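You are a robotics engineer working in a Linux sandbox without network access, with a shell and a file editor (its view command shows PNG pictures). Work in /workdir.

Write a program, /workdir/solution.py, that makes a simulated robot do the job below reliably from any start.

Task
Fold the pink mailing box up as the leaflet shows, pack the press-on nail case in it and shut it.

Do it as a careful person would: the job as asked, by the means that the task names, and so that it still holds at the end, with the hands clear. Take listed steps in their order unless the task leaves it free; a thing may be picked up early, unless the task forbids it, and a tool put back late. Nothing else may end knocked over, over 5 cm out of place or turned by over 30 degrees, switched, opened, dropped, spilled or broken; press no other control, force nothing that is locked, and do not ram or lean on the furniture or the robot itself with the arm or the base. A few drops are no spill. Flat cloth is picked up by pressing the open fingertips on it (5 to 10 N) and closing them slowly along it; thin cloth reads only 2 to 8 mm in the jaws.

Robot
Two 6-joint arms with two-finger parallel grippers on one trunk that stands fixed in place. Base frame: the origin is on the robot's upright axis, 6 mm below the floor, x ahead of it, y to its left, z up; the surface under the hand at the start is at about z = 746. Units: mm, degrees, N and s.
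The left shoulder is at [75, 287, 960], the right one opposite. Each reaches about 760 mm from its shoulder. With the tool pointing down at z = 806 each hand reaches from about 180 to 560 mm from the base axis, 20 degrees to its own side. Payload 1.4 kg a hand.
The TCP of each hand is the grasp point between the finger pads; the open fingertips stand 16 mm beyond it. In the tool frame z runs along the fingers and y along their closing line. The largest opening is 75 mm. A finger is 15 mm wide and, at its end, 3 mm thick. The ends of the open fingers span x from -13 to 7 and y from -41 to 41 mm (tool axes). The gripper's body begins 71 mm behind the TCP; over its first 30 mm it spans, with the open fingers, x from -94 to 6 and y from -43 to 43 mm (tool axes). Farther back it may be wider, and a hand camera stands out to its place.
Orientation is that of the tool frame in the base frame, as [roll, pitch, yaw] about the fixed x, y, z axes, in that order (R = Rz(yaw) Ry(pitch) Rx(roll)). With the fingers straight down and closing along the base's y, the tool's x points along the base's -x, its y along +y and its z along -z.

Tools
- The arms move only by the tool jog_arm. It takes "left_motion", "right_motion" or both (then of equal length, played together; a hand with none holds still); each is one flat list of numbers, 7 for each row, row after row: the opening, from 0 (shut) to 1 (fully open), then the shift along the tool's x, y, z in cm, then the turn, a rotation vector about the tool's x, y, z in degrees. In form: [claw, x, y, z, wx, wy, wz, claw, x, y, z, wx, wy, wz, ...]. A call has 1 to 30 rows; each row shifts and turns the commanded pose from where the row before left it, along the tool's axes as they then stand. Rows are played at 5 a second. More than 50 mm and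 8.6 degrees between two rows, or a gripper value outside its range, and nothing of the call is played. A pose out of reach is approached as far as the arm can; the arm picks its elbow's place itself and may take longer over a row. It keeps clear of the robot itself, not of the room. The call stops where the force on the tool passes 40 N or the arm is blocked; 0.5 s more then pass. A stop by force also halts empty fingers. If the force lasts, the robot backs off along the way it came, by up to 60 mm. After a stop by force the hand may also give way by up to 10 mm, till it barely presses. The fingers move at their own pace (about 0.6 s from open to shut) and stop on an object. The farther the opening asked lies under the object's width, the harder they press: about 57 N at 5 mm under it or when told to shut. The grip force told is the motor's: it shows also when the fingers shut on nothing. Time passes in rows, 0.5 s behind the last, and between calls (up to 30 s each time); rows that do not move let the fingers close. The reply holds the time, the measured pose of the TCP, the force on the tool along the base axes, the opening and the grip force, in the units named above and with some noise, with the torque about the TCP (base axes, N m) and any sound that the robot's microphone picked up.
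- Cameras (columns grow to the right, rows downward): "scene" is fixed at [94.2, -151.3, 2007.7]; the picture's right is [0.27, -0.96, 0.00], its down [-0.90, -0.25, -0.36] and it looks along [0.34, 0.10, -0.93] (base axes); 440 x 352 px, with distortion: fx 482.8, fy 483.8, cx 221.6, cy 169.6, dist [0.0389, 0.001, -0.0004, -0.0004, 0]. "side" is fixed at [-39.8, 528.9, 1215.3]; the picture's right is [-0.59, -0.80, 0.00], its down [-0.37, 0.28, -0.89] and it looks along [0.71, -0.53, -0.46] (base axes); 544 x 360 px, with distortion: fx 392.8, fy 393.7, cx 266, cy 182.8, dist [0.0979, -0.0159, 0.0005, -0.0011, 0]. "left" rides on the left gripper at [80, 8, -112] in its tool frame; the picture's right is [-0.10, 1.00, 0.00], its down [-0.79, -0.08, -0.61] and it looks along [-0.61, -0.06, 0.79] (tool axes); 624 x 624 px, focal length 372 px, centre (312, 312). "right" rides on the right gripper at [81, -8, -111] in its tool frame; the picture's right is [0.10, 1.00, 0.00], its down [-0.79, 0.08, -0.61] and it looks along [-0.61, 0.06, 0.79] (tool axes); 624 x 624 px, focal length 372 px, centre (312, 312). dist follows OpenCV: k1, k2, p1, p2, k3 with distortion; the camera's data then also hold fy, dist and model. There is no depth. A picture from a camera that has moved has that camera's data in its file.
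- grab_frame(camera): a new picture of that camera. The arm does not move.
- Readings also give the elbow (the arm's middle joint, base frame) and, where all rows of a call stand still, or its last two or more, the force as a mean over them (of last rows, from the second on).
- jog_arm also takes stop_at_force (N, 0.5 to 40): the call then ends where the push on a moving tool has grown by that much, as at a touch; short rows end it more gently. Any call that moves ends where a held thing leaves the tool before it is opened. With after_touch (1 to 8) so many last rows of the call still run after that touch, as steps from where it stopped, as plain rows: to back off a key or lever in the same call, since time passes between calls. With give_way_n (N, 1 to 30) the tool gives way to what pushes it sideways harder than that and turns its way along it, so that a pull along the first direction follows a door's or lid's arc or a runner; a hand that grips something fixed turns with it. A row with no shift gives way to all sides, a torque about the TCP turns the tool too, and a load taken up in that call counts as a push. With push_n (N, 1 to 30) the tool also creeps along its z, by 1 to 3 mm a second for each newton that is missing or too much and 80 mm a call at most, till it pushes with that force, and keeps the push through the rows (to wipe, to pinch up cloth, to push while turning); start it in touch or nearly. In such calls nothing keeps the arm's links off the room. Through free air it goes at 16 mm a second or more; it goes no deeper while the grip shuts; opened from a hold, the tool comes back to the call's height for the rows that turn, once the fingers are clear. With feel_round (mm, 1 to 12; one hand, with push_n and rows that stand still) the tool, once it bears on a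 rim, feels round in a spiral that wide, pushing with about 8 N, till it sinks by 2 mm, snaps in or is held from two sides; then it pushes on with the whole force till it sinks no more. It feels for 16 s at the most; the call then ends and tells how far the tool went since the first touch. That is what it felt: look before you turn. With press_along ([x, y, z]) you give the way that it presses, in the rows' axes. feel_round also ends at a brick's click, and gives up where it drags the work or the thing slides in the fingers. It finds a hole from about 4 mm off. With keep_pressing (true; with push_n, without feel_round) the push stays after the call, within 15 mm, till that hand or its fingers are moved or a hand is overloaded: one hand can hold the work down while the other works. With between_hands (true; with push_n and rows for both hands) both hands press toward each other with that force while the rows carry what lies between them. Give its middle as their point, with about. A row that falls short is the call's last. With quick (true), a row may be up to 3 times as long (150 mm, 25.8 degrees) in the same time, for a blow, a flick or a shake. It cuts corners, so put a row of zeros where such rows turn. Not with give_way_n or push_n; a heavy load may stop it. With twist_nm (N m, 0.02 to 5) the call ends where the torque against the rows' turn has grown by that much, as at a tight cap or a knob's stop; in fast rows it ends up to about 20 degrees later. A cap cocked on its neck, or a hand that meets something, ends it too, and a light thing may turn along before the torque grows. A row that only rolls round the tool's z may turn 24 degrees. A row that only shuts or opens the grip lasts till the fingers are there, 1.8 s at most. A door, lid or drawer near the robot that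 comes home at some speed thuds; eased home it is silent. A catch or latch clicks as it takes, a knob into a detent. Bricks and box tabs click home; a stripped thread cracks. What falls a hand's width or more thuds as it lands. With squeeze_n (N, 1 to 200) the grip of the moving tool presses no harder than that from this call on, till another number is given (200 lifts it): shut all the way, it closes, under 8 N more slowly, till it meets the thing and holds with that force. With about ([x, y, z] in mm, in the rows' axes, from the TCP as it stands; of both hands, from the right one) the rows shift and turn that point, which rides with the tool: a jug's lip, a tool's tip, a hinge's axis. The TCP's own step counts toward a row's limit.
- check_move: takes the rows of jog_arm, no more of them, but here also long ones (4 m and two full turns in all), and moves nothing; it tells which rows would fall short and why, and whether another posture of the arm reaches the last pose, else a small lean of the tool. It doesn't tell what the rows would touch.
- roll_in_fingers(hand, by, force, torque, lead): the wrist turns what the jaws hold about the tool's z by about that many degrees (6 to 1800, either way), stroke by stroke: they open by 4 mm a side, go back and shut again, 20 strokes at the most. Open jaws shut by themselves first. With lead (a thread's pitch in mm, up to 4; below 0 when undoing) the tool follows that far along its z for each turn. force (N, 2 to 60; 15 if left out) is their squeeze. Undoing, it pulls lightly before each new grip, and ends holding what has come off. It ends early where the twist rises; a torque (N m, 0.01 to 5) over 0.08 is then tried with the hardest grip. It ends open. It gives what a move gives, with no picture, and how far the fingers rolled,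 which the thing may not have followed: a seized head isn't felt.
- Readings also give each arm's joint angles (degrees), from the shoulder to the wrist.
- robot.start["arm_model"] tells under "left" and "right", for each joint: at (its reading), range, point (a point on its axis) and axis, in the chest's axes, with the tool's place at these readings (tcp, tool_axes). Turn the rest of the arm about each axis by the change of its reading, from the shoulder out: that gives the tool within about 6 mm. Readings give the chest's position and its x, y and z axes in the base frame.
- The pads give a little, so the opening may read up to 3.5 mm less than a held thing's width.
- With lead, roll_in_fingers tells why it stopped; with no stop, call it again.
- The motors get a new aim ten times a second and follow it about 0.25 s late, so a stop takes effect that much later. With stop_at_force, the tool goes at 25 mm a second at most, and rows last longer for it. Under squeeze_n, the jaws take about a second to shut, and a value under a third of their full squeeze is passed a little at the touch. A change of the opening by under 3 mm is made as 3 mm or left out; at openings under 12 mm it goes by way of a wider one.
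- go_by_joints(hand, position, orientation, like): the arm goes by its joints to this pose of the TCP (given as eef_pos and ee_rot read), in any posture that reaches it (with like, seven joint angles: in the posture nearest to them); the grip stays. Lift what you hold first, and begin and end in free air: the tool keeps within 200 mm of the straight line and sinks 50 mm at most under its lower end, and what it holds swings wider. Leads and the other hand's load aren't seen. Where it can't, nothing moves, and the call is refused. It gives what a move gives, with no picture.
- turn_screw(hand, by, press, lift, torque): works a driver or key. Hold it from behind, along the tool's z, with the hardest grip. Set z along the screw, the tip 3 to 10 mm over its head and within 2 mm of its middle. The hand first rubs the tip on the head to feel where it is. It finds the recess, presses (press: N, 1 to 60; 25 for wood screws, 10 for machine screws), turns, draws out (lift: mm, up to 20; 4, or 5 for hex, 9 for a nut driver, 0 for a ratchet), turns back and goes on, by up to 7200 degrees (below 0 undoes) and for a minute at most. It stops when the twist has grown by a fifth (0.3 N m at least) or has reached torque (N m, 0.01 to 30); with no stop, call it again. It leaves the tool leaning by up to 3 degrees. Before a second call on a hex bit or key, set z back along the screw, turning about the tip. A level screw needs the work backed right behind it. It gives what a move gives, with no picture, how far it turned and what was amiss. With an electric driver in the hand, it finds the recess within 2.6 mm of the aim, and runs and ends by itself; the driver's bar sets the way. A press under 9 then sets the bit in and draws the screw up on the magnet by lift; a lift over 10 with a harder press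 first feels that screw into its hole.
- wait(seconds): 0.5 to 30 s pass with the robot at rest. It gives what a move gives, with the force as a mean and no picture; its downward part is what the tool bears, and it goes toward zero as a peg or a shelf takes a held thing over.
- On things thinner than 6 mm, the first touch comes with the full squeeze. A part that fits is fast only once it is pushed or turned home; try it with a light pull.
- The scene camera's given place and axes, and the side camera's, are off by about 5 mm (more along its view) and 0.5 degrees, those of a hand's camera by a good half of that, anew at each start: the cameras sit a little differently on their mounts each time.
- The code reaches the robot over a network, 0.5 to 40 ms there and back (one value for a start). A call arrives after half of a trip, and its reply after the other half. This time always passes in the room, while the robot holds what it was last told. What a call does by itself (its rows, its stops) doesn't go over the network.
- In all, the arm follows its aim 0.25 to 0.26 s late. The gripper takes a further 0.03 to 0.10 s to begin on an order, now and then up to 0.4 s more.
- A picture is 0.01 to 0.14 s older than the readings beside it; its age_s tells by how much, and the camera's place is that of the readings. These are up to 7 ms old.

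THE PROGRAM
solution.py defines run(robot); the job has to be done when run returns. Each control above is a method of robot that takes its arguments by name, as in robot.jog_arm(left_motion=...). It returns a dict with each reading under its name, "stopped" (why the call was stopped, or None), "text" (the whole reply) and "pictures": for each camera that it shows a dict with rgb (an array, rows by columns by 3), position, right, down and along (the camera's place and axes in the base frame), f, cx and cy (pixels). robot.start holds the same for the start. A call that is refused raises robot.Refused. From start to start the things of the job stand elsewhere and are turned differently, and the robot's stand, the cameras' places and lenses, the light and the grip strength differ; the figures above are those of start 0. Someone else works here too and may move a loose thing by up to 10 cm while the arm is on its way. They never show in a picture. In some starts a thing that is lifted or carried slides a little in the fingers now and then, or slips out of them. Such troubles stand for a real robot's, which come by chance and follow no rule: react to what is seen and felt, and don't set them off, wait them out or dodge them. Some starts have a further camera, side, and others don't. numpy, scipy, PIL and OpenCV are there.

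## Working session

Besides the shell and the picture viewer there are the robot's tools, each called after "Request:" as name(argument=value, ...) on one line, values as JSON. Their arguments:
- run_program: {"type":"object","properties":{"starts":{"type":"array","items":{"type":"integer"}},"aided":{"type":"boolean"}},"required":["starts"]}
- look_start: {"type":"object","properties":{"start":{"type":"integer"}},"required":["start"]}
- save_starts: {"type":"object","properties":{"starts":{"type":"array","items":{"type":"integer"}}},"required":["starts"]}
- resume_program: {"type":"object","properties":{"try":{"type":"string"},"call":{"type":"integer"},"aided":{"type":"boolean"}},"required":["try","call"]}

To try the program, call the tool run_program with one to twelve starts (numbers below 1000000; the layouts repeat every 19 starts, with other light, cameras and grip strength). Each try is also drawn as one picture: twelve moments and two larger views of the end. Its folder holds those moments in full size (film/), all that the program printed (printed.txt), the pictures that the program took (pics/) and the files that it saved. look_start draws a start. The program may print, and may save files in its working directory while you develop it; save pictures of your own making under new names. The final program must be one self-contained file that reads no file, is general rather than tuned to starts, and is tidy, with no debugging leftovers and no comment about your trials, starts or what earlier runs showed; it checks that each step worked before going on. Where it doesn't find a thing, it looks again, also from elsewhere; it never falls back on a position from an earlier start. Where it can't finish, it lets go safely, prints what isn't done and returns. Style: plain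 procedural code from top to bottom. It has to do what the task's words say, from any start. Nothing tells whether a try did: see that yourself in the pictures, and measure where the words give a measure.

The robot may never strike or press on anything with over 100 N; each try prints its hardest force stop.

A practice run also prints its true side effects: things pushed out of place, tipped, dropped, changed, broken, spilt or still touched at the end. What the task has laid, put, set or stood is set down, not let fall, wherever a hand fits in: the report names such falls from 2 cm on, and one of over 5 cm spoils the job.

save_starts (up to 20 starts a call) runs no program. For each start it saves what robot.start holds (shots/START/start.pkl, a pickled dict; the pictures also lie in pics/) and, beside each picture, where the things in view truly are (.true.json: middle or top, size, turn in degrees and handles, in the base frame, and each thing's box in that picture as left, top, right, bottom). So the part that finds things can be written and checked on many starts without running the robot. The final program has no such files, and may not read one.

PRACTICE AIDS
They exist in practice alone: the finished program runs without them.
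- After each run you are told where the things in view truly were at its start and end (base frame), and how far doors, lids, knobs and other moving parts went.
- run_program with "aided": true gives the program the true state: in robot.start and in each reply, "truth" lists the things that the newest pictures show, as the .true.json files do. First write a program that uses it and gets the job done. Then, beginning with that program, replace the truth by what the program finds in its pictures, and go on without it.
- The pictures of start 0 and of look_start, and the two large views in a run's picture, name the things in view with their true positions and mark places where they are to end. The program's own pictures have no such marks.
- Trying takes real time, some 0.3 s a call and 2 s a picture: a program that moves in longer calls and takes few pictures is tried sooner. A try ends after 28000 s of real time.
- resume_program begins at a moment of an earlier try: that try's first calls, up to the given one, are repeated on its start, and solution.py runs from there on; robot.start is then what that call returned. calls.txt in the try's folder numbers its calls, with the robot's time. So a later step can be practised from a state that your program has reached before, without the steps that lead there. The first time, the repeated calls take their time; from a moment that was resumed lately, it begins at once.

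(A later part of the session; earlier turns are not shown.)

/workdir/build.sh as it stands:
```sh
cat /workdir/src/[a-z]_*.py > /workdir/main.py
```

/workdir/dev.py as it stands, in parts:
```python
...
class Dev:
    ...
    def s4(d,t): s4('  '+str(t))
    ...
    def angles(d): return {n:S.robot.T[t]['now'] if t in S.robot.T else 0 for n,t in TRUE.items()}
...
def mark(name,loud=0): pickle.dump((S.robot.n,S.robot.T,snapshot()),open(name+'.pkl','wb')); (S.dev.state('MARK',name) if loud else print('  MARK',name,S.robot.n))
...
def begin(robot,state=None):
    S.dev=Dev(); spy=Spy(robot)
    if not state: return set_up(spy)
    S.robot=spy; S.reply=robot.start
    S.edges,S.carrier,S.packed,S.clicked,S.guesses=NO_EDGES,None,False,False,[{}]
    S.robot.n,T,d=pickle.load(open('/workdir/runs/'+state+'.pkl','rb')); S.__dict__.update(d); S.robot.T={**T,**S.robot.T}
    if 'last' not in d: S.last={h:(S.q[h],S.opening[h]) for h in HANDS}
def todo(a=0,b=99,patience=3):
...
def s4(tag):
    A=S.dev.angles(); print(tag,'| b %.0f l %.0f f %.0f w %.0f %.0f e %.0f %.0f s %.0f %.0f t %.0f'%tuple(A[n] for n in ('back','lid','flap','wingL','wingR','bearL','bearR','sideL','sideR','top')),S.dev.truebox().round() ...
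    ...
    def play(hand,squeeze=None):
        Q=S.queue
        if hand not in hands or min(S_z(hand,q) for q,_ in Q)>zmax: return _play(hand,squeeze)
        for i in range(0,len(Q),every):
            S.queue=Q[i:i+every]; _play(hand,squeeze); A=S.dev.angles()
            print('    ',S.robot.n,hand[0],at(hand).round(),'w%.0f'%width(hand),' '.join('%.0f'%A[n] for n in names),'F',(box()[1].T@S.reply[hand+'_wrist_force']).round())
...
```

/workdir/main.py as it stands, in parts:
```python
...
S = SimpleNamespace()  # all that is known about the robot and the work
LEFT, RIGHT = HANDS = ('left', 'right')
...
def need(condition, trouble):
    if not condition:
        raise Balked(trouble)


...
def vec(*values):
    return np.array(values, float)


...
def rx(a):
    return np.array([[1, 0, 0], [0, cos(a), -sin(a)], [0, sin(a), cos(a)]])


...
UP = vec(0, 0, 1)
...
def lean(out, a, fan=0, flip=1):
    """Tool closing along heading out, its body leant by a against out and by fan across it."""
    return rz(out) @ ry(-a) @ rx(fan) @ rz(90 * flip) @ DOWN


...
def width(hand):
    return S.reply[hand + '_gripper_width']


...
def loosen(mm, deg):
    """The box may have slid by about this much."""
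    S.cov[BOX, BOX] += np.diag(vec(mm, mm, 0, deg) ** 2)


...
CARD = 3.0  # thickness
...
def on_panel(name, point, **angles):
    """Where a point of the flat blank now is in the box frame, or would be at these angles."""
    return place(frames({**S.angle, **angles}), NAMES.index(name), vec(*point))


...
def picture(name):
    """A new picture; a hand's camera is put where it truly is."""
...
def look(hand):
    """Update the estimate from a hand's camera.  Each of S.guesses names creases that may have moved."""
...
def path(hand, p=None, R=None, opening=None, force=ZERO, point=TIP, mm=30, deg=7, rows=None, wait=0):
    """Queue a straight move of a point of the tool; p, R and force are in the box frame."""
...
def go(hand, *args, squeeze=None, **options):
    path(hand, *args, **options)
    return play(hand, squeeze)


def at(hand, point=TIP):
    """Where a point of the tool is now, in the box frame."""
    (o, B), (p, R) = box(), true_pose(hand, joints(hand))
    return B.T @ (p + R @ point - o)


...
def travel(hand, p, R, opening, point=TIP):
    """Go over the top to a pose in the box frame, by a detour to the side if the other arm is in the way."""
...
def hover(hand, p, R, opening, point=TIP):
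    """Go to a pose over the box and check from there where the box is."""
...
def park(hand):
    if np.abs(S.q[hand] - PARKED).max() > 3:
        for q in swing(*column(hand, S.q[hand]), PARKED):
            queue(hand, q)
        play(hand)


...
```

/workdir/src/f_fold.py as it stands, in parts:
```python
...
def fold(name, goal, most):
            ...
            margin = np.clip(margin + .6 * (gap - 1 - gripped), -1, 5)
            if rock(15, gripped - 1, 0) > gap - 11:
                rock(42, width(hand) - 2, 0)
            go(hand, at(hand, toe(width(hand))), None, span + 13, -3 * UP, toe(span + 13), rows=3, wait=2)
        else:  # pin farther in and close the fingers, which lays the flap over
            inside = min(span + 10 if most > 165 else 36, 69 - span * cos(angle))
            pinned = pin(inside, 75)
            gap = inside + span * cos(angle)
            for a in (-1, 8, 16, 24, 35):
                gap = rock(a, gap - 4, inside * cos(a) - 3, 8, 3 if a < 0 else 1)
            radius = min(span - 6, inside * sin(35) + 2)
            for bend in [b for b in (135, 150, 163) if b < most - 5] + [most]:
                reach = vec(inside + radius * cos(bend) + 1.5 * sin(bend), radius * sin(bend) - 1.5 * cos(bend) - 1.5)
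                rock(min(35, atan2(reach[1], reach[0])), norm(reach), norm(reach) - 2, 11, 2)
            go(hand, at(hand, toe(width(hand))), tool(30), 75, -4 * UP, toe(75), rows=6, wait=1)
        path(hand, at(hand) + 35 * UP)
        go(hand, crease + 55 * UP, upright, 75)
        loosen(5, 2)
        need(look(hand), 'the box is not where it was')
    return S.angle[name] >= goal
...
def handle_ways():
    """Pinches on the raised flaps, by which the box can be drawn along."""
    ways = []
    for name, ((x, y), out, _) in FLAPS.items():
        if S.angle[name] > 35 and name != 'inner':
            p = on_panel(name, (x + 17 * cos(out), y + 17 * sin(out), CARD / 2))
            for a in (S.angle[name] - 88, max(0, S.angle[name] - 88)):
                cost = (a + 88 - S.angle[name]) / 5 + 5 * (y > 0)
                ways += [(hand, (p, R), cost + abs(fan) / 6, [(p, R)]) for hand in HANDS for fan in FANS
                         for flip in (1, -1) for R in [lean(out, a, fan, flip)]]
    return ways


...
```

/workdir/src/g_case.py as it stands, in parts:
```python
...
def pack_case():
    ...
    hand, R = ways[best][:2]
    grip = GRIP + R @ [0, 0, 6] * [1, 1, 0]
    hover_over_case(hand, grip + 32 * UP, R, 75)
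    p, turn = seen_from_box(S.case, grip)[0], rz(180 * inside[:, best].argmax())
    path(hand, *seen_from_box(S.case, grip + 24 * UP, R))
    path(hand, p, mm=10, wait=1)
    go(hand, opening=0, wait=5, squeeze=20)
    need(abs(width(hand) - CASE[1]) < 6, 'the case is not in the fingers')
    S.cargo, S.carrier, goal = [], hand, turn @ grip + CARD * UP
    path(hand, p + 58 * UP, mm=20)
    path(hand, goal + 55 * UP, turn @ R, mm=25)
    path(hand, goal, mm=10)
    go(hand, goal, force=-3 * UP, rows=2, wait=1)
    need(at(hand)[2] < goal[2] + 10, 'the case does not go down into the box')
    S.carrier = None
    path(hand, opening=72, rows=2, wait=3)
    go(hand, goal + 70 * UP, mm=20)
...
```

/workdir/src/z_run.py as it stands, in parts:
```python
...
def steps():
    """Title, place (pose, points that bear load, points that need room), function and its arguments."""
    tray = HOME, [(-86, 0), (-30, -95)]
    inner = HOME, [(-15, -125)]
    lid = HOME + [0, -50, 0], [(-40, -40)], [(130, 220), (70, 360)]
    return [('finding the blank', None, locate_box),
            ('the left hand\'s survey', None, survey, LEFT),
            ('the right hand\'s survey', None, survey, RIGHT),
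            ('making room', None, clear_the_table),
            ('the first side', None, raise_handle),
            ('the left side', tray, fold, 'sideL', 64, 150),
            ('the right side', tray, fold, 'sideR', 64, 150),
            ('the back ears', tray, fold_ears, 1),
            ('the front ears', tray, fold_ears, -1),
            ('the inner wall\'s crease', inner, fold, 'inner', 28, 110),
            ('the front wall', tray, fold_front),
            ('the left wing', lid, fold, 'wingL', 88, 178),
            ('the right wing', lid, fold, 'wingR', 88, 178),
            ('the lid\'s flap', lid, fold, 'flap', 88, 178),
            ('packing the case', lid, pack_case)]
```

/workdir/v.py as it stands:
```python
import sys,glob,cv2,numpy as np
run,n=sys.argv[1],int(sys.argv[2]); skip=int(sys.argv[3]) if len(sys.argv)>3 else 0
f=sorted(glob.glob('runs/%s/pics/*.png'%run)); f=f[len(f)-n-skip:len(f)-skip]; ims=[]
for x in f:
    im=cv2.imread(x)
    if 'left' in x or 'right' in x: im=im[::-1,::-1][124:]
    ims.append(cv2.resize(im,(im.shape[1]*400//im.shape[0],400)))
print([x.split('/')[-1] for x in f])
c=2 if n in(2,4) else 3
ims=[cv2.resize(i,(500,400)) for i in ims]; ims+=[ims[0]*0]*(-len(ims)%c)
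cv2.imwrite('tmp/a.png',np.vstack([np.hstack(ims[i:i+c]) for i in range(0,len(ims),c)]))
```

View /workdir/tmp/a.png

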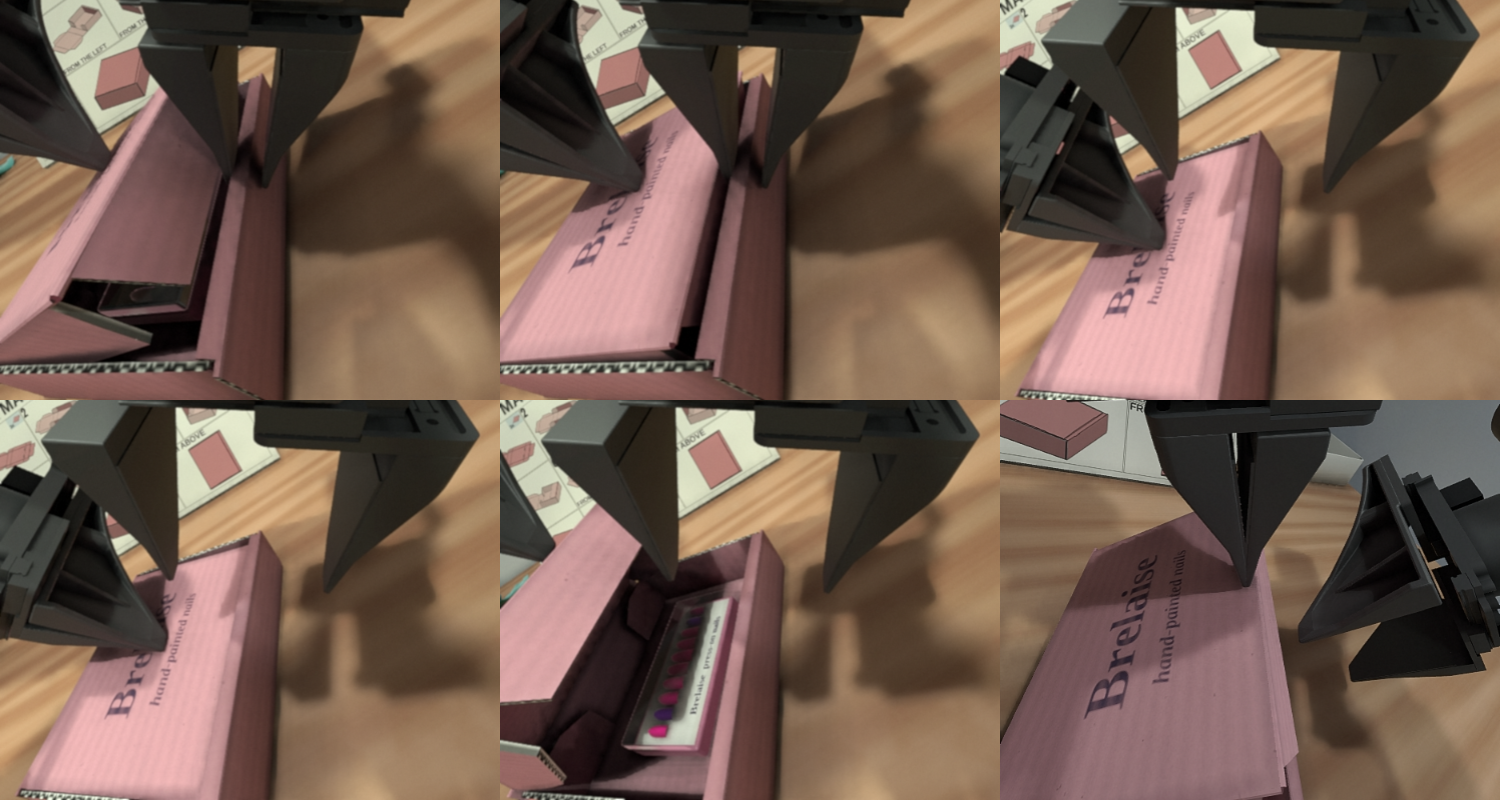

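```bash
cd /workdir && cat > solution.py <<'EOF'
import sys; sys.path.insert(0,'/workdir')
from dev import *
@guard
def run(robot):
    begin(robot,'073_start9/down'); S.dev.verbose=1
    for f in (20,28,33):
        go(LEFT,at(LEFT),force=-f*UP,rows=3,wait=8); s4('F%d %s %s'%(f,at(LEFT).round(),S.reply['left_wrist_force']))
    p=at(LEFT); go(LEFT,vec(*p[:2],42),rows=4,wait=2)
    for z in (44,46,48,50,53,57,65):
        go(LEFT,vec(*p[:2],z),wait=3); s4('z%d %.1f'%(z,S.dev.angles()['lid']))
    go(LEFT,vec(0,0,130),mm=15); go(LEFT,vec(0,120,230),mm=20,wait=5); s4('free'); picture('scene')
EOF
```

```text
(no output)
```

Request:
resume_program(try="073_start9", call=482, aided=true)

```text
start 9: the program ran to its end; ended at 917 s after 14 calls; force stops 0; side effects: none; picture: runs/074_start9/film.png
truly, at the start (base frame, mm): pink mailing box middle [426.0, -8.0, 732.0], turned 30.0 degrees; press-on nail case middle [610.0, -260.0, 741.0], turned 13.0 degrees; pink mailing box inside top [425.0, -6.0, 733.0], turned 30.0 degrees; pink mailing box lid middle [337.0, 145.0, 732.0], turned to 0.0 degrees (shut 90.0, open 0.0); pink mailing box back wall middle [380.0, 71.0, 732.0], turned to -0.0 degrees (shut 90.0, open 0.0); pink mailing box left lid wing middle [251.0, 98.0, 732.0], turned to 0.0 degrees (shut 90.0, open 0.0); pink mailing box left back ear middle [287.0, 16.0, 732.0], turned to 0.0 degrees (shut 90.0, open 0.0); pink mailing box lid flap middle [297.0, 215.0, 732.0], turned to 0.0 degrees (shut 90.0, open 0.0); pink mailing box left side middle [332.0, -62.0, 732.0], turned to 0.0 degrees (shut 90.0, open 0.0); pink mailing box right lid wing middle [421.0, 196.0, 732.0], turned to 0.0 degrees (shut 90.0, open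 0.0); pink mailing box right back ear middle [474.0, 124.0, 732.0], turned to 0.0 degrees (shut 90.0, open 0.0); pink mailing box right side middle [519.0, 47.0, 732.0], turned to 0.0 degrees (shut 90.0, open 0.0); pink mailing box front wall middle [471.0, -86.0, 732.0], turned to -0.0 degrees (shut 90.0, open 0.0); pink mailing box left front ear middle [379.0, -142.0, 732.0], turned to -0.0 degrees (shut 90.0, open 0.0); pink mailing box wall top middle [484.0, -108.0, 732.0], turned to -0.0 degrees (shut 90.0, open 0.0); pink mailing box right front ear middle [566.0, -34.0, 732.0], turned to -0.0 degrees (shut 90.0, open 0.0)
truly, at the end (base frame, mm): pink mailing box middle [413.0, -12.0, 732.0], turned 14.0 degrees; press-on nail case middle [413.0, -15.0, 744.0], turned 13.0 degrees; pink mailing box inside top [412.0, -11.0, 733.0], turned 14.0 degrees; pink mailing box wall top middle [428.0, -76.0, 775.0], turned to 81.1 degrees (shut 90.0, open 0.0); pink mailing box front wall middle [429.0, -80.0, 753.0], turned to 89.4 degrees (shut 90.0, open 0.0); pink mailing box inner wall middle [428.0, -73.0, 755.0], turned to 97.8 degrees (shut 90.0, open 0.0); pink mailing box lid flap middle [404.0, 23.0, 880.0], turned to 93.8 degrees (shut 90.0, open 0.0); pink mailing box right side middle [497.0, 8.0, 753.0], turned to 89.6 degrees (shut 90.0, open 0.0); pink mailing box left side middle [329.0, -33.0, 753.0], turned to 91.7 degrees (shut 90.0, open 0.0); pink mailing box lid middle [395.0, 59.0, 826.0], turned to 56.9 degrees (shut 90.0, open 0.0); pink mailing box right lid wing middle [477.0, 63.0, 824.0], turned to 97.0 degrees (shut 90.0, open 0.0); pink mailing box left lid wing middle [321.0, 24.0, 824.0], turned to 95.3 degrees (shut 90.0, open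 0.0); pink mailing box left back ear middle [337.0, 37.0, 752.0], turned to 90.8 degrees (shut 90.0, open 0.0); pink mailing box right back ear middle [457.0, 67.0, 753.0], turned to 88.1 degrees (shut 90.0, open 0.0); pink mailing box back wall middle [393.0, 68.0, 749.0], turned to 52.8 degrees (shut 90.0, open 0.0); leaflet middle [699.0, 236.0, 863.0], turned -58.0 degrees
truly, parts that move: pink mailing box lid turns from 90 (shut) to 0 (open) degrees: 0 at the start, 0 to 95.1 on the way, 56.9 at the end; pink mailing box back wall turns from 90 (shut) to 0 (open) degrees: -0 at the start, -0 to 90.8 on the way, 52.8 at the end; pink mailing box left lid wing turns from 90 (shut) to 0 (open) degrees: 0 at the start, 0 to 95.4 on the way, 95.3 at the end; pink mailing box left back ear turns from 90 (shut) to 0 (open) degrees: 0 at the start, 0 to 94.3 on the way, 90.8 at the end; pink mailing box lid flap turns from 90 (shut) to 0 (open) degrees: 0 at the start, 0 to 113.3 on the way, 93.8 at the end; pink mailing box left side turns from 90 (shut) to 0 (open) degrees: 0 at the start, 0 to 91.8 on the way, 91.7 at the end; pink mailing box right lid wing turns from 90 (shut) to 0 (open) degrees: 0 at the start, 0 to 97 on the way, 97 at the end; pink mailing box right back ear turns from 90 (shut) to 0 (open) degrees: 0 at the start, 0 to 93.5 on the way, 88.1 at the end
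F20 [ -3. -12.  38.] [-0.5, 0.4, 20.1] | b 91 l 92 f 95 w 95 97 e 94 93 s 92 90 t 81 [414. -12. 730.  14.]
F28 [-5. -8. 33.] [0.8, -2.3, 25.1] | b 91 l 92 f 96 w 95 97 e 94 93 s 92 90 t 81 [414. -12. 730.  14.]
F33 [-6. -7. 31.] [-0.7, -0.1, 30.8] | b 91 l 92 f 96 w 95 97 e 94 93 s 92 90 t 81 [414. -12. 730.  14.]
z44 93.1 | b 87 l 93 f 94 w 95 97 e 92 89 s 92 90 t 81 [412. -11. 730.  14.]
z46 92.0 | b 87 l 92 f 94 w 95 97 e 91 89 s 92 90 t 81 [412. -11. 730.  14.]
z48 89.8 | b 87 l 90 f 94 w 95 97 e 91 89 s 92 90 t 81 [412. -11. 730.  14.]
z50 88.6 | b 87 l 89 f 94 w 95 97 e 91 89 s 92 90 t 81 [412. -11. 730.  14.]
z53 86.2 | b 87 l 86 f 94 w 95 97 e 91 89 s 92 90 t 81 [412. -11. 730.  14.]
z57 83.5 | b 86 l 84 f 94 w 95 97 e 91 89 s 92 90 t 81 [412. -11. 730.  14.]
z65 78.3 | b 85 l 78 f 94 w 95 97 e 91 89 s 92 90 t 81 [412. -11. 730.  14.]
free | b 53 l 57 f 94 w 95 97 e 91 88 s 92 90 t 81 [413. -12. 730.  14.]
```

```bash
cd /workdir && grep -E "MARK|flap" runs/067_start9/dev.txt | cut -c1-150; cat > src/h_lid.py <<'EOF'


# ---------------------------------------------------------------- the lid

SPAN = 59  # opening of the left hand, with one finger on the lid and the other behind the back wall
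POISED = 158  # how far the lid has come round when its flap hangs just over the front wall
TUCKER = lean(-90, -55, 10)


def behind_lid(turn, reach):
    """A point of the lid's outside, `reach` from its crease, when the lid has come round by `turn`."""
    return on_panel('lid', (0, 112 + reach, -2), back=min(turn, 90), lid=max(0, turn - 90))


def pusher(a):
    return lean(90, -a, -10, -1)


def raise_lid():
    """Tip the tray so that a finger gets under the lid, and bend back wall and lid up with that finger."""
    grip, pivot, R = vec(0, -65.5, 18), vec(0, -70, 0), lean(-90, 0, 21)
    park(RIGHT)
    hover(LEFT, vec(0, 295, 70), pusher(48), 0)
    hover(RIGHT, grip + 60 * UP, R, 44)
    path(RIGHT, grip, mm=14)
    go(RIGHT, opening=0, wait=2, squeeze=25)
    need(5 < width(RIGHT) < 14, 'the front wall is not in the fingers')
    S.guesses, S.height = [dict(back=a, lid=0) for a in (0, 20, 35, 50)], 190
    go(RIGHT, pivot + rx(13) @ (grip - pivot), rx(13) @ R, force=-2 * UP, rows=5, wait=2)
    path(LEFT, vec(0, 262, 20))
    go(LEFT, vec(0, 222, 13), mm=15, wait=1)
    go(RIGHT, grip, R, force=-8 * UP, rows=4)
    for turn in (*range(15, 106, 5), 105, *range(95, 24, -10)):
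        path(LEFT, behind_lid(turn, np.interp(turn, (15, 45), (112, 100))), rows=1)
    go(LEFT, wait=2)
    go(RIGHT, grip, opening=44, wait=3)
    go(RIGHT, grip + 60 * UP, mm=20)
    loosen(5, 1.5)
    hover(LEFT, vec(0, 230, 190), pusher(25), 0)
    return S.angle['back'] > 20


def shut_lid():
    """The left hand brings the lid over and backs the box; the right one tucks the flap in."""
    front, heel = (vec(0, s * SPAN / 2, 16) for s in np.sign(pusher(0)[1, 1]) * vec(-1, 1))
    backing = vec(0, 73, 32)

    def rock(turn, force=0, rows=3):
        a = np.degrees(np.arcsin((behind_lid(turn, 52) - backing)[2] / SPAN))
        go(LEFT, backing + pusher(a) @ (front - heel), pusher(a), force=-force * UP, point=front, rows=rows, wait=1)
        S.dev.s4('rock %d' % turn)  #dev

    def on_flap(**angles):
        return on_panel('flap', (0, 265, -2), **angles)

    rest = S.angle['back'] + S.angle['lid']
    hover(RIGHT, vec(0, -90, 80), TUCKER, 0)
    path(RIGHT, vec(0, -85, 40))
    go(RIGHT, vec(0, -73, 37), rows=2)
    travel(LEFT, behind_lid(min(rest, 75) - 12, 100), pusher(48), SPAN, front)
    S.guesses = [dict(back=87, lid=POISED - 87 + off, flap=S.angle['flap']) for off in (-8, 0)]
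    for turn in np.arange(min(rest, 75), POISED - 8, 5):
        reach, a = np.interp(turn, (40, 90), (100, 50)), np.interp(turn, (130, POISED), (48, 34))
        path(LEFT, behind_lid(turn, reach), pusher(a), point=front, rows=1)
        if turn % 20 < 5: play(LEFT); S.dev.s4('%d' % turn)  #dev
    rock(POISED)
    path(RIGHT, vec(0, -98, 42), mm=12)
    go(RIGHT, vec(0, -92, 105))
    loosen(3, 1.5)
    need(look(RIGHT), 'the lid has not come over')
    S.dev.mark('poised', 1)  #dev
    rock(POISED)
    for flap in np.linspace(S.angle['flap'] - 20, 110, 9):
        path(RIGHT, on_flap(flap=flap), rows=1)
        play(RIGHT); S.dev.s4('tuck %d %s' % (flap, (at(RIGHT) - on_flap(flap=flap)).round()))  #dev
    go(RIGHT, on_flap(back=90, lid=78, flap=110), rows=4, wait=1)
    S.dev.s4('down %s' % at(RIGHT).round()); picture(RIGHT)  #dev
    rock(172, 3)
    go(RIGHT, vec(0, -66, 53), rows=2)
    rock(182, 10)
    go(RIGHT, vec(0, -90, 100))
    path(LEFT, at(LEFT), rows=3)
    go(LEFT, at(LEFT) + [0, 20, 40], mm=8)
    S.dev.s4('off')  #dev
    go(LEFT, vec(0, 130, 190))
    loosen(3, 1.5)
    S.guesses = [dict(back=88, lid=90, flap=88), dict(back=86, lid=80, flap=90), dict(back=52, lid=52, flap=60)]
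    need(look(RIGHT), 'the box is not where it was')
    return S.angle['back'] + S.angle['lid'] > 174
EOF
python3 - <<'EOF'
s=open('src/z_run.py').read()
s=s.replace("lid, fold, 'flap', 88, 178),","lid, fold, 'flap', 40, 110),").replace("""('packing the case', lid, pack_case)]""","""('packing the case', lid, pack_case),
            ('raising the lid', lid, raise_lid),
            ('shutting the lid', None, shut_lid)]""")
open('src/z_run.py','w').write(s)
s=open('src/g_case.py').read()
s=s.replace("turn @ grip + CARD * UP","turn @ grip + [0, 6, CARD]")
open('src/g_case.py','w').write(s)
EOF
sh build.sh; cat > solution.py <<'EOF'
import sys; sys.path.insert(0,'/workdir')
from dev import *
@guard
def run(robot):
    begin(robot,'067_start9/s12'); todo(13,15); S.dev.verbose=1; S.dev.troubles=0; todo(15,99,0); go(LEFT,wait=25); s4('end'); picture('right')
EOF
```

```text
  MARK s11 309
  MARK s12 366
  flap l fan0 est 0 true 0 
  flap l fan0 est 19 true 18  [ 1.3 -2.4] 0/43 0/43 L7 0/34 0/34 19/34 45/32
  flap l fan0 est 30 true 29  [-0.7 -2.8] L-1 18/34 18/34 35/34 62/30
  flap l fan0 est 38 true 37  [-1.2 -2.7] L-1 30/30 30/29 47/29 76/27
  flap l fan0 est 95 true 95  58/54 94/39 109/36 113/35 124/31 131/27 147/20 159/17 172/14
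  MARK s13 414
  done the lid's flap #414 [407.  30. 730.  16.] est [ 4. -3.  2.  0.] front=89(90) top=84(90) inner=95(90) flap=95(95) sideL=92(93) fearL=90(90) bear
   to [410.   0.  15.] #421 [409.   5. 730.  16.] est [ 2. -4.  2. -0.] front=89(90) top=84(90) inner=95(90) flap=95(95) sideL=92(92) fearL=90(90) bea
  MARK s14 430
  done packing the case #430 [409.   5. 730.  16.] est [ 2. -4.  2. -0.] front=89(90) top=84(90) inner=95(90) flap=95(95) sideL=92(92) fearL=90(90) be
```

```bash
cd /workdir && python3 - <<'EOF'
s=open('src/f_fold.py').read()
s=s.replace("""            for a in (-1, 8, 16, 24, 35):
""","""            for a in [a for a in (-1, 8, 16, 24, 35) if a < most - 95]:
""").replace("for bend in [b for b in (135, 150, 163) if b < most - 5] + [most]:","for bend in [bend for bend in (135, 150, 163, 178) if bend <= most]:")
s=s.replace("for a in (S.angle[name] - 88, max(0, S.angle[name] - 88)):\n                cost = (a + 88 - S.angle[name]) / 5","for a in (S.angle[name] - 91, max(-1, S.angle[name] - 91)):\n                cost = (a + 91 - S.angle[name]) / 5")
open('src/f_fold.py','w').write(s)
s=open('src/z_run.py').read()
s=s.replace("'flap', 40, 110)","'flap', 45, 115)")
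open('src/z_run.py','w').write(s)
EOF
sh build.sh; grep -n "91" src/f_fold.py
```

```text
108:            for a in (S.angle[name] - 91, max(-1, S.angle[name] - 91)):
109:                cost = (a + 91 - S.angle[name]) / 5 + 5 * (y > 0)
```

Request:
resume_program(try="067_start9", call=366, aided=true)

```text
start 9: the program ran to its end; ended at 842 s after 72 calls; force stops 0; side effects: nail box is still touched; nail box front is still touched; nail box flap is still touched; picture: runs/075_start9/film.png
truly, at the start (base frame, mm): pink mailing box middle [426.0, -8.0, 732.0], turned 30.0 degrees; press-on nail case middle [610.0, -260.0, 741.0], turned 13.0 degrees; pink mailing box inside top [425.0, -6.0, 733.0], turned 30.0 degrees; pink mailing box lid middle [337.0, 145.0, 732.0], turned to 0.0 degrees (shut 90.0, open 0.0); pink mailing box back wall middle [380.0, 71.0, 732.0], turned to -0.0 degrees (shut 90.0, open 0.0); pink mailing box left lid wing middle [251.0, 98.0, 732.0], turned to 0.0 degrees (shut 90.0, open 0.0); pink mailing box left back ear middle [287.0, 16.0, 732.0], turned to 0.0 degrees (shut 90.0, open 0.0); pink mailing box lid flap middle [297.0, 215.0, 732.0], turned to 0.0 degrees (shut 90.0, open 0.0); pink mailing box left side middle [332.0, -62.0, 732.0], turned to 0.0 degrees (shut 90.0, open 0.0); pink mailing box right lid wing middle [421.0, 196.0, 732.0], turned to 0.0 degrees (shut 90.0, open 0.0); pink mailing box right back ear middle [474.0, 124.0, 732.0], turned to 0.0 degrees (shut 90.0, open 0.0); pink mailing box right side middle [519.0, 47.0, 732.0], turned to 0.0 degrees (shut 90.0, open 0.0); pink mailing box front wall middle [471.0, -86.0, 732.0], turned to -0.0 degrees (shut 90.0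, open 0.0); pink mailing box left front ear middle [379.0, -142.0, 732.0], turned to -0.0 degrees (shut 90.0, open 0.0); pink mailing box wall top middle [484.0, -108.0, 732.0], turned to -0.0 degrees (shut 90.0, open 0.0); pink mailing box right front ear middle [566.0, -34.0, 732.0], turned to -0.0 degrees (shut 90.0, open 0.0)
truly, at the end (base frame, mm): pink mailing box middle [427.0, -46.0, 782.0], turned 17.0 degrees; press-on nail case middle [418.0, -11.0, 762.0], turned 17.0 degrees; pink mailing box inside top [427.0, -44.0, 782.0], turned 17.0 degrees; pink mailing box lid middle [389.0, 81.0, 780.0], turned to 49.0 degrees (shut 90.0, open 0.0); pink mailing box front wall middle [436.0, -76.0, 848.0], turned to 89.4 degrees (shut 90.0, open 0.0); pink mailing box inner wall middle [435.0, -70.0, 844.0], turned to 98.0 degrees (shut 90.0, open 0.0); pink mailing box wall top middle [431.0, -58.0, 861.0], turned to 80.9 degrees (shut 90.0, open 0.0); pink mailing box left front ear middle [379.0, -91.0, 845.0], turned to 89.6 degrees (shut 90.0, open 0.0); pink mailing box lid flap middle [381.0, 107.0, 839.0], turned to 94.2 degrees (shut 90.0, open 0.0); pink mailing box left lid wing middle [315.0, 48.0, 793.0], turned to 95.4 degrees (shut 90.0, open 0.0); pink mailing box back wall middle [408.0, 20.0, 732.0], turned to 47.2 degrees (shut 90.0, open 0.0); pink mailing box right front ear middle [493.0, -56.0, 846.0], turned to 89.5 degrees (shut 90.0, open 0.0); pink mailing box right lid wing middle [469.0, 94.0, 793.0], turned to 97.0 degrees (shut 90.0, open 0.0); pink mailing box left back ear middle [351.0, -6.0, 748.0], turned to 87.6 degrees (shut 90.0, open 0.0); pink mailing box right back ear middle [470.0, 32.0, 748.0], turned to 85.3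 degrees (shut 90.0, open 0.0); pink mailing box left side middle [340.0, -55.0, 797.0], turned to 91.3 degrees (shut 90.0, open 0.0)
truly, parts that move: pink mailing box lid turns from 90 (shut) to 0 (open) degrees: 0 at the start, -1.9 to 56.7 on the way, 49 at the end; pink mailing box back wall turns from 90 (shut) to 0 (open) degrees: -0 at the start, -0.6 to 47.2 on the way, 47.2 at the end; pink mailing box left lid wing turns from 90 (shut) to 0 (open) degrees: 0 at the start, 0 to 172 on the way, 95.4 at the end; pink mailing box left back ear turns from 90 (shut) to 0 (open) degrees: 0 at the start, 0 to 94.5 on the way, 87.6 at the end; pink mailing box lid flap turns from 90 (shut) to 0 (open) degrees: 0 at the start, 0 to 97.5 on the way, 94.2 at the end; pink mailing box left side turns from 90 (shut) to 0 (open) degrees: 0 at the start, 0 to 91.8 on the way, 91.3 at the end; pink mailing box right lid wing turns from 90 (shut) to 0 (open) degrees: 0 at the start, 0 to 172 on the way, 97 at the end; pink mailing box right back ear turns from 90 (shut) to 0 (open) degrees: 0 at the start, 0 to 93.2 on the way, 85.3 at the end
Trouble with shutting the lid: the lid has not come over
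end | b 47 l 49 f 94 w 95 97 e 88 85 s 91 89 t 81 [427. -46. 780.  17.]
```

```bash
cd /workdir && cat runs/075_start9/dev.txt | cut -c1-210; python3 v.py 075_start9 6
```

```text
  drew l 3/3 [-86.    0.   18.5]  w2.4
   to [410.   0.  15.] #373 [407.   4. 730.  16.] est [ 2. -3.  2. -0.] front=89(90) top=84(90) inner=95(90) sideL=91(93) fearL=90(90) bearL=94(95) wingL=95(95) sideR=89(89) fearR=90(90) bearR=93(93) wingR=97(9
  flap l fan0 est 0 true 0 
  flap l fan0 est 20 true 19  [ 2.8 -2.8] 0/43 0/43 L5 0/34 0/33 18/33 45/31
  flap l fan0 est 30 true 29  [ 0.3 -2.7] L0 19/32 19/32 35/31 63/30
  flap l fan0 est 50 true 49  [-1.5 -2.6] L-1 36/29 61/17 98/3
  MARK s13 400
  done the lid's flap #400 [407.   6. 730.  15.] est [ 2. -1.  2.  0.] front=89(90) top=84(90) inner=95(90) flap=49(50) sideL=91(93) fearL=90(90) bearL=94(95) wingL=95(97) sideR=89(89) fearR=90(90) bearR=93(93)
  case r 1.01 [-5.8  6.8  1. ] [-1.  -2.6  1. ]
  MARK s14 409
  done packing the case #409 [407.   6. 730.  15.] est [ 2. -1.  2.  0.] front=89(90) top=84(90) inner=95(90) flap=49(50) sideL=91(93) fearL=90(90) bearL=94(95) wingL=95(97) sideR=89(89) fearR=90(90) bearR=93(9
  look 411 l 1.00 235 [-0.2  0.4 -3.   0.3  0.3 -0. ]
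  look 413 r 0.93 135 [-0.2 -0.5 -0.9 -0.1  0.1  0.1]
  look 423 l 1.00 188 [-3.  -7.2 -0.1 -0.   0.1 -0.3]
  MARK s15 423
  done raising the lid #423 [408.  -1. 730.  16.] est [-1. -1.  2. -0.] front=89(91) top=81(90) inner=98(90) back=34(35) flap=49(50) sideL=91(94) fearL=90(90) bearL=94(95) wingL=95(98) sideR=89(91) fearR=90(90)
  look 425 r 0.95 257 [ 4.6 -0.3  0.2  0.   0.  -0.3]
  44 | b 25 l -2 f 47 w 95 97 e 94 93 s 91 89 t 81 [409.  -1. 730.  16.]
  64 | b 36 l 0 f 49 w 95 97 e 94 93 s 91 89 t 81 [408.  -4. 732.  15.]
  84 | b 45 l 5 f 90 w 95 97 e 94 93 s 91 89 t 81 [416. -12. 740.  16.]
  104 | b 40 l 13 f 90 w 95 97 e 94 93 s 91 89 t 81 [425. -26. 742.  17.]
  124 | b 9 l 46 f 90 w 95 97 e 94 93 s 91 89 t 81 [428. -30. 742.  18.]
  144 | b 9 l 53 f 90 w 95 97 e 94 93 s 91 89 t 81 [429. -32. 740.  18.]
  rock 158 | b 9 l 57 f 90 w 95 97 e 94 93 s 91 89 t 81 [429. -32. 740.  18.]
  look 436 r 0.10 8 [-3.   3.3  0.   0.   0.   0.5]
Trouble with shutting the lid: the lid has not come over
  trouble #436 [427. -46. 780.  17.] est [-17.  43. -49.  -1.] front=89(91) top=81(90) inner=98(90) back=47(34) lid=49(0) flap=94(50) sideL=91(95) fearL=90(90) bearL=88(95) wingL=95(98) sideR=89(90) fearR=90(90
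end | b 47 l 49 f 94 w 95 97 e 88 85 s 91 89 t 81 [427. -46. 780.  17.]
['466_left.png', '468_right.png', '478_left.png', '481_right.png', '492_right.png', '494_right.png']
```

View /workdir/tmp/a.png

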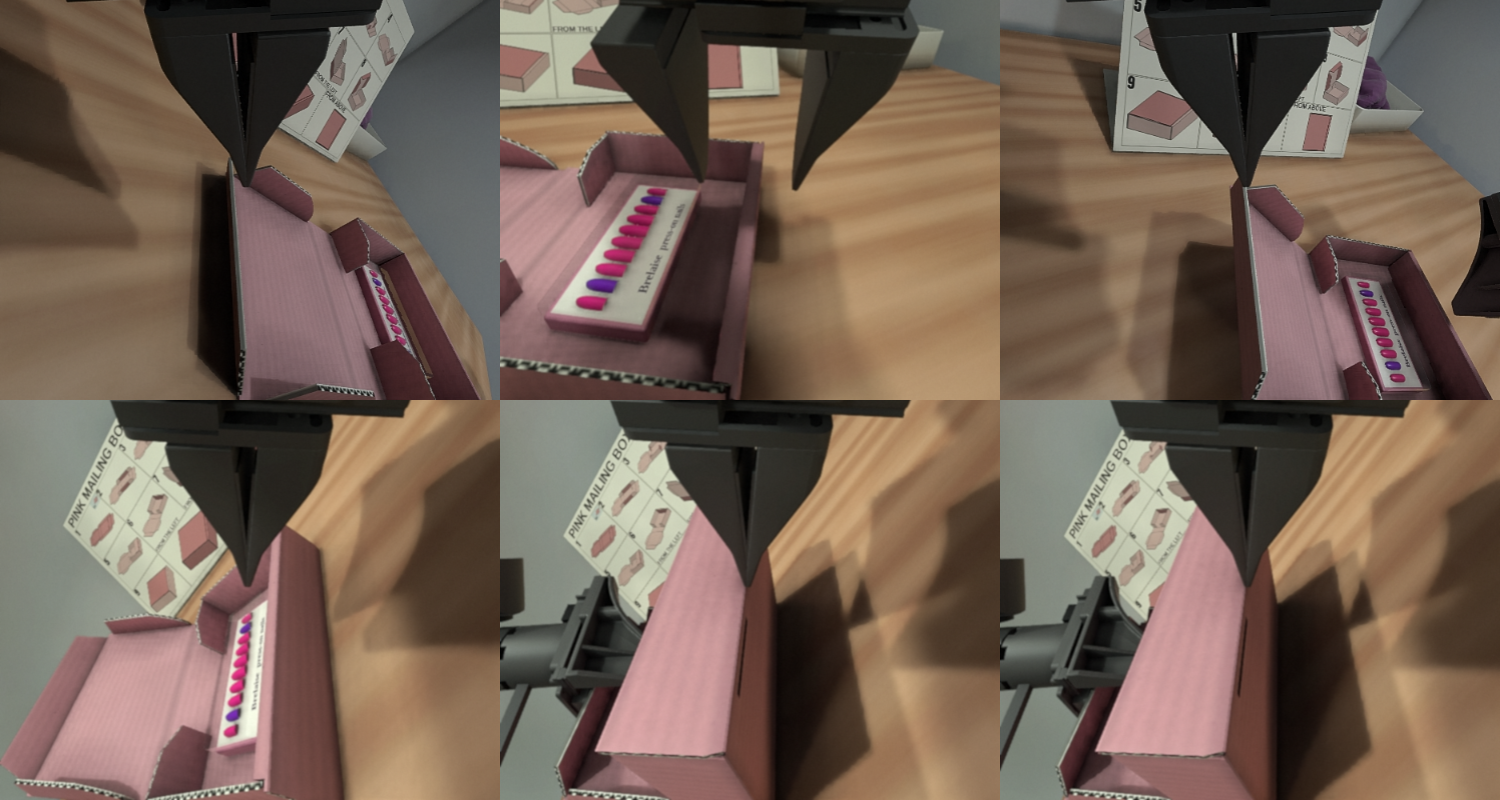

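```bash
cd /workdir && python3 - <<'EOF'
s=open('src/h_lid.py').read()
s=s.replace("""    rest = S.angle['back'] + S.angle['lid']
""","""    rest = S.angle['back']
""").replace("""    travel(LEFT, behind_lid(min(rest, 75) - 12, 100), pusher(48), SPAN, front)
""","""    travel(LEFT, vec(0, 255, 70), pusher(48), SPAN, front)
""").replace("np.arange(min(rest, 75), POISED - 8, 5)","np.arange(30, POISED - 8, 5)").replace("    rest = S.angle['back']\n","")
open('src/h_lid.py','w').write(s)
EOF
sh build.sh; cat > solution.py <<'EOF'
import sys; sys.path.insert(0,'/workdir')
from dev import *
@guard
def run(robot):
    begin(robot,'075_start9/s15'); S.dev.verbose=1; todo(16,99,0); go(LEFT,wait=25); s4('end'); picture('right')
EOF
```

```text
(no output)
```

Request:
resume_program(try="075_start9", call=423, aided=true)

```text
start 9: the program ran to its end; ended at 812 s after 5 calls; force stops 0; side effects: none; picture: runs/076_start9/film.png
truly, at the start (base frame, mm): pink mailing box middle [426.0, -8.0, 732.0], turned 30.0 degrees; press-on nail case middle [610.0, -260.0, 741.0], turned 13.0 degrees; pink mailing box inside top [425.0, -6.0, 733.0], turned 30.0 degrees; pink mailing box lid middle [337.0, 145.0, 732.0], turned to 0.0 degrees (shut 90.0, open 0.0); pink mailing box back wall middle [380.0, 71.0, 732.0], turned to -0.0 degrees (shut 90.0, open 0.0); pink mailing box left lid wing middle [251.0, 98.0, 732.0], turned to 0.0 degrees (shut 90.0, open 0.0); pink mailing box left back ear middle [287.0, 16.0, 732.0], turned to 0.0 degrees (shut 90.0, open 0.0); pink mailing box lid flap middle [297.0, 215.0, 732.0], turned to 0.0 degrees (shut 90.0, open 0.0); pink mailing box left side middle [332.0, -62.0, 732.0], turned to 0.0 degrees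 (shut 90.0, open 0.0); pink mailing box right lid wing middle [421.0, 196.0, 732.0], turned to 0.0 degrees (shut 90.0, open 0.0); pink mailing box right back ear middle [474.0, 124.0, 732.0], turned to 0.0 degrees (shut 90.0, open 0.0); pink mailing box right side middle [519.0, 47.0, 732.0], turned to 0.0 degrees (shut 90.0, open 0.0); pink mailing box front wall middle [471.0, -86.0, 732.0], turned to -0.0 degrees (shut 90.0, open 0.0); pink mailing box left front ear middle [379.0, -142.0, 732.0], turned to -0.0 degrees (shut 90.0, open 0.0); pink mailing box wall top middle [484.0, -108.0, 732.0], turned to -0.0 degrees (shut 90.0, open 0.0); pink mailing box right front ear middle [566.0, -34.0, 732.0], turned to -0.0 degrees (shut 90.0, open 0.0)
truly, at the end (base frame, mm): pink mailing box middle [432.0, -61.0, 732.0], turned 16.0 degrees; press-on nail case middle [605.0, -259.0, 741.0], turned 18.0 degrees; pink mailing box inside top [431.0, -60.0, 733.0], turned 16.0 degrees; pink mailing box lid flap middle [365.0, 181.0, 745.0], turned to 48.5 degrees (shut 90.0, open 0.0); pink mailing box left lid wing middle [306.0, 90.0, 748.0], turned to 95.4 degrees (shut 90.0, open 0.0); pink mailing box lid middle [385.0, 109.0, 732.0], turned to 0.1 degrees (shut 90.0, open 0.0); pink mailing box right lid wing middle [461.0, 133.0, 748.0], turned to 97.1 degrees (shut 90.0, open 0.0); pink mailing box back wall middle [408.0, 26.0, 732.0], turned to -0.1 degrees (shut 90.0, open 0.0); pink mailing box left back ear middle [355.0, -16.0, 753.0], turned to 94.3 degrees (shut 90.0, open 0.0); pink mailing box right back ear middle [475.0, 18.0, 754.0], turned to 93.0 degrees (shut 90.0, open 0.0); pink mailing box wall top middle [450.0, -125.0, 775.0], turned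 to 83.6 degrees (shut 90.0, open 0.0); pink mailing box right front ear middle [507.0, -109.0, 754.0], turned to 89.5 degrees (shut 90.0, open 0.0); pink mailing box inner wall middle [448.0, -121.0, 754.0], turned to 95.4 degrees (shut 90.0, open 0.0); pink mailing box left side middle [349.0, -84.0, 753.0], turned to 91.4 degrees (shut 90.0, open 0.0); pink mailing box right side middle [516.0, -38.0, 753.0], turned to 88.8 degrees (shut 90.0, open 0.0); leaflet middle [699.0, 236.0, 863.0], turned -58.0 degrees
truly, parts that move: pink mailing box lid turns from 90 (shut) to 0 (open) degrees: 0 at the start, 0 to 0.1 on the way, 0.1 at the end; pink mailing box back wall turns from 90 (shut) to 0 (open) degrees: -0 at the start, -0.2 to -0 on the way, -0.1 at the end; pink mailing box left lid wing turns from 90 (shut) to 0 (open) degrees: 0 at the start, 0 to 95.4 on the way, 95.4 at the end; pink mailing box left back ear turns from 90 (shut) to 0 (open) degrees: 0 at the start, 0 to 94.4 on the way, 94.3 at the end; pink mailing box lid flap turns from 90 (shut) to 0 (open) degrees: 0 at the start, 0 to 97.5 on the way, 48.5 at the end; pink mailing box left side turns from 90 (shut) to 0 (open) degrees: 0 at the start, 0 to 91.7 on the way, 91.4 at the end; pink mailing box right lid wing turns from 90 (shut) to 0 (open) degrees: 0 at the start, 0 to 97.1 on the way, 97.1 at the end; pink mailing box right back ear turns from 90 (shut) to 0 (open) degrees: 0 at the start, 0 to 93.1 on the way, 93 at the end
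Trouble with shutting the lid: right hand, row 1 (row 1: the arm can't take that pose from this posture; short by 22.0 mm and 0.0 degrees)
end | b -0 l 0 f 48 w 95 97 e 94 93 s 91 89 t 84 [432. -61. 730.  16.]
```

```bash
cd /workdir && cat runs/076_start9/dev.txt | cut -c1-210; python3 v.py 076_start9 4
```

```text
  stop 426 row 1 (row 1: the arm can't take that pose from this posture; short by 22.0 mm and 0.0 degrees)
Trouble with shutting the lid: right hand, row 1 (row 1: the arm can't take that pose from this posture; short by 22.0 mm and 0.0 degrees)
  trouble #426 [432. -61. 730.  16.] est [-25.  59.   2.  -0.] front=89(91) top=84(90) inner=95(90) back=-0(35) flap=48(50) sideL=91(94) fearL=90(90) bearL=94(95) wingL=95(98) sideR=89(91) fearR=90(90) bearR=93
end | b -0 l 0 f 48 w 95 97 e 94 93 s 91 89 t 84 [432. -61. 730.  16.]
['480_left.png', '485_right.png']
```

```bash
cd /workdir && cat > solution.py <<'EOF'
import sys; sys.path.insert(0,'/workdir')
from dev import *
@guard
def run(robot):
    begin(robot,'075_start9/s13'); todo(14,16); S.dev.troubles=0; S.dev.verbose=1; todo(16,99,0); go(LEFT,wait=25); s4('end'); picture('right')
EOF
```

```text
(no output)
```

Request:
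resume_program(try="075_start9", call=400, aided=true)

```text
start 9: the program ran to its end; ended at 859 s after 57 calls; force stops 0; side effects: nail box flap is still touched; picture: runs/077_start9/film.png
truly, at the start (base frame, mm): pink mailing box middle [426.0, -8.0, 732.0], turned 30.0 degrees; press-on nail case middle [610.0, -260.0, 741.0], turned 13.0 degrees; pink mailing box inside top [425.0, -6.0, 733.0], turned 30.0 degrees; pink mailing box lid middle [337.0, 145.0, 732.0], turned to 0.0 degrees (shut 90.0, open 0.0); pink mailing box back wall middle [380.0, 71.0, 732.0], turned to -0.0 degrees (shut 90.0, open 0.0); pink mailing box left lid wing middle [251.0, 98.0, 732.0], turned to 0.0 degrees (shut 90.0, open 0.0); pink mailing box left back ear middle [287.0, 16.0, 732.0], turned to 0.0 degrees (shut 90.0, open 0.0); pink mailing box lid flap middle [297.0, 215.0, 732.0], turned to 0.0 degrees (shut 90.0, open 0.0); pink mailing box left side middle [332.0, -62.0, 732.0], turned to 0.0 degrees (shut 90.0, open 0.0); pink mailing box right lid wing middle [421.0, 196.0, 732.0], turned to 0.0 degrees (shut 90.0, open 0.0); pink mailing box right back ear middle [474.0, 124.0, 732.0], turned to 0.0 degrees (shut 90.0, open 0.0); pink mailing box right side middle [519.0, 47.0, 732.0], turned to 0.0 degrees (shut 90.0, open 0.0); pink mailing box front wall middle [471.0, -86.0, 732.0], turned to -0.0 degrees (shut 90.0, open 0.0); pink mailing box left front ear middle [379.0, -142.0, 732.0], turned to -0.0 degrees (shut 90.0, open 0.0); pink mailing box wall top middle [484.0, -108.0, 732.0], turned to -0.0 degrees (shut 90.0, open 0.0); pink mailing box right front ear middle [566.0, -34.0, 732.0], turned to -0.0 degrees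 (shut 90.0, open 0.0)
truly, at the end (base frame, mm): pink mailing box middle [418.0, -18.0, 732.0], turned 14.0 degrees; press-on nail case middle [417.0, -12.0, 744.0], turned 12.0 degrees; pink mailing box inside top [417.0, -16.0, 733.0], turned 14.0 degrees; pink mailing box lid flap middle [434.0, -84.0, 817.0], turned to 1.3 degrees (shut 90.0, open 0.0); pink mailing box wall top middle [433.0, -82.0, 775.0], turned to 80.9 degrees (shut 90.0, open 0.0); pink mailing box front wall middle [434.0, -85.0, 753.0], turned to 89.4 degrees (shut 90.0, open 0.0); pink mailing box inner wall middle [432.0, -78.0, 755.0], turned to 98.0 degrees (shut 90.0, open 0.0); pink mailing box right front ear middle [491.0, -68.0, 754.0], turned to 89.5 degrees (shut 90.0, open 0.0); pink mailing box lid middle [416.0, -9.0, 794.0], turned to 74.8 degrees (shut 90.0, open 0.0); pink mailing box left lid wing middle [339.0, -35.0, 779.0], turned to 95.3 degrees (shut 90.0, open 0.0); pink mailing box right lid wing middle [495.0, 3.0, 779.0], turned to 97.0 degrees (shut 90.0, open 0.0); pink mailing box left side middle [334.0, -38.0, 753.0], turned to 91.4 degrees (shut 90.0, open 0.0); pink mailing box right side middle [502.0, 3.0, 753.0], turned to 88.9 degrees (shut 90.0, open 0.0); pink mailing box back wall middle [401.0, 50.0, 753.0], turned to 88.1 degrees (shut 90.0, open 0.0); pink mailing box left back ear middle [343.0, 30.0, 753.0], turned to 94.6 degrees (shut 90.0, open 0.0); pink mailing box right back ear middle [464.0, 60.0, 754.0], turned to 93.4 degrees (shut 90.0, open 0.0)
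truly, parts that move: pink mailing box lid turns from 90 (shut) to 0 (open) degrees: 0 at the start, 0 to 81.4 on the way, 74.8 at the end; pink mailing box back wall turns from 90 (shut) to 0 (open) degrees: -0 at the start, -0.6 to 90.8 on the way, 88.1 at the end; pink mailing box left lid wing turns from 90 (shut) to 0 (open) degrees: 0 at the start, 0 to 95.4 on the way, 95.3 at the end; pink mailing box left back ear turns from 90 (shut) to 0 (open) degrees: 0 at the start, 0 to 94.6 on the way, 94.6 at the end; pink mailing box lid flap turns from 90 (shut) to 0 (open) degrees: 0 at the start, -40.1 to 97.5 on the way, 1.3 at the end; pink mailing box left side turns from 90 (shut) to 0 (open) degrees: 0 at the start, 0 to 91.7 on the way, 91.4 at the end; pink mailing box right lid wing turns from 90 (shut) to 0 (open) degrees: 0 at the start, 0 to 97.1 on the way, 97 at the end; pink mailing box right back ear turns from 90 (shut) to 0 (open) degrees: 0 at the start, 0 to 94.4 on the way, 93.4 at the end
MARK poised #436 [413.  -6. 730.  13.] est [2. 1. 1. 1.] front=89(90) top=81(90) inner=98(90) back=91(87) lid=53(58) flap=49(47) sideL=91(95) fearL=90(90) bearL=94(95) wingL=95(97) sideR=89(91) fearR=
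Trouble with shutting the lid: the box is not where it was
end | b 88 l 75 f 1 w 95 97 e 95 93 s 91 89 t 81 [418. -18. 730.  13.]
```

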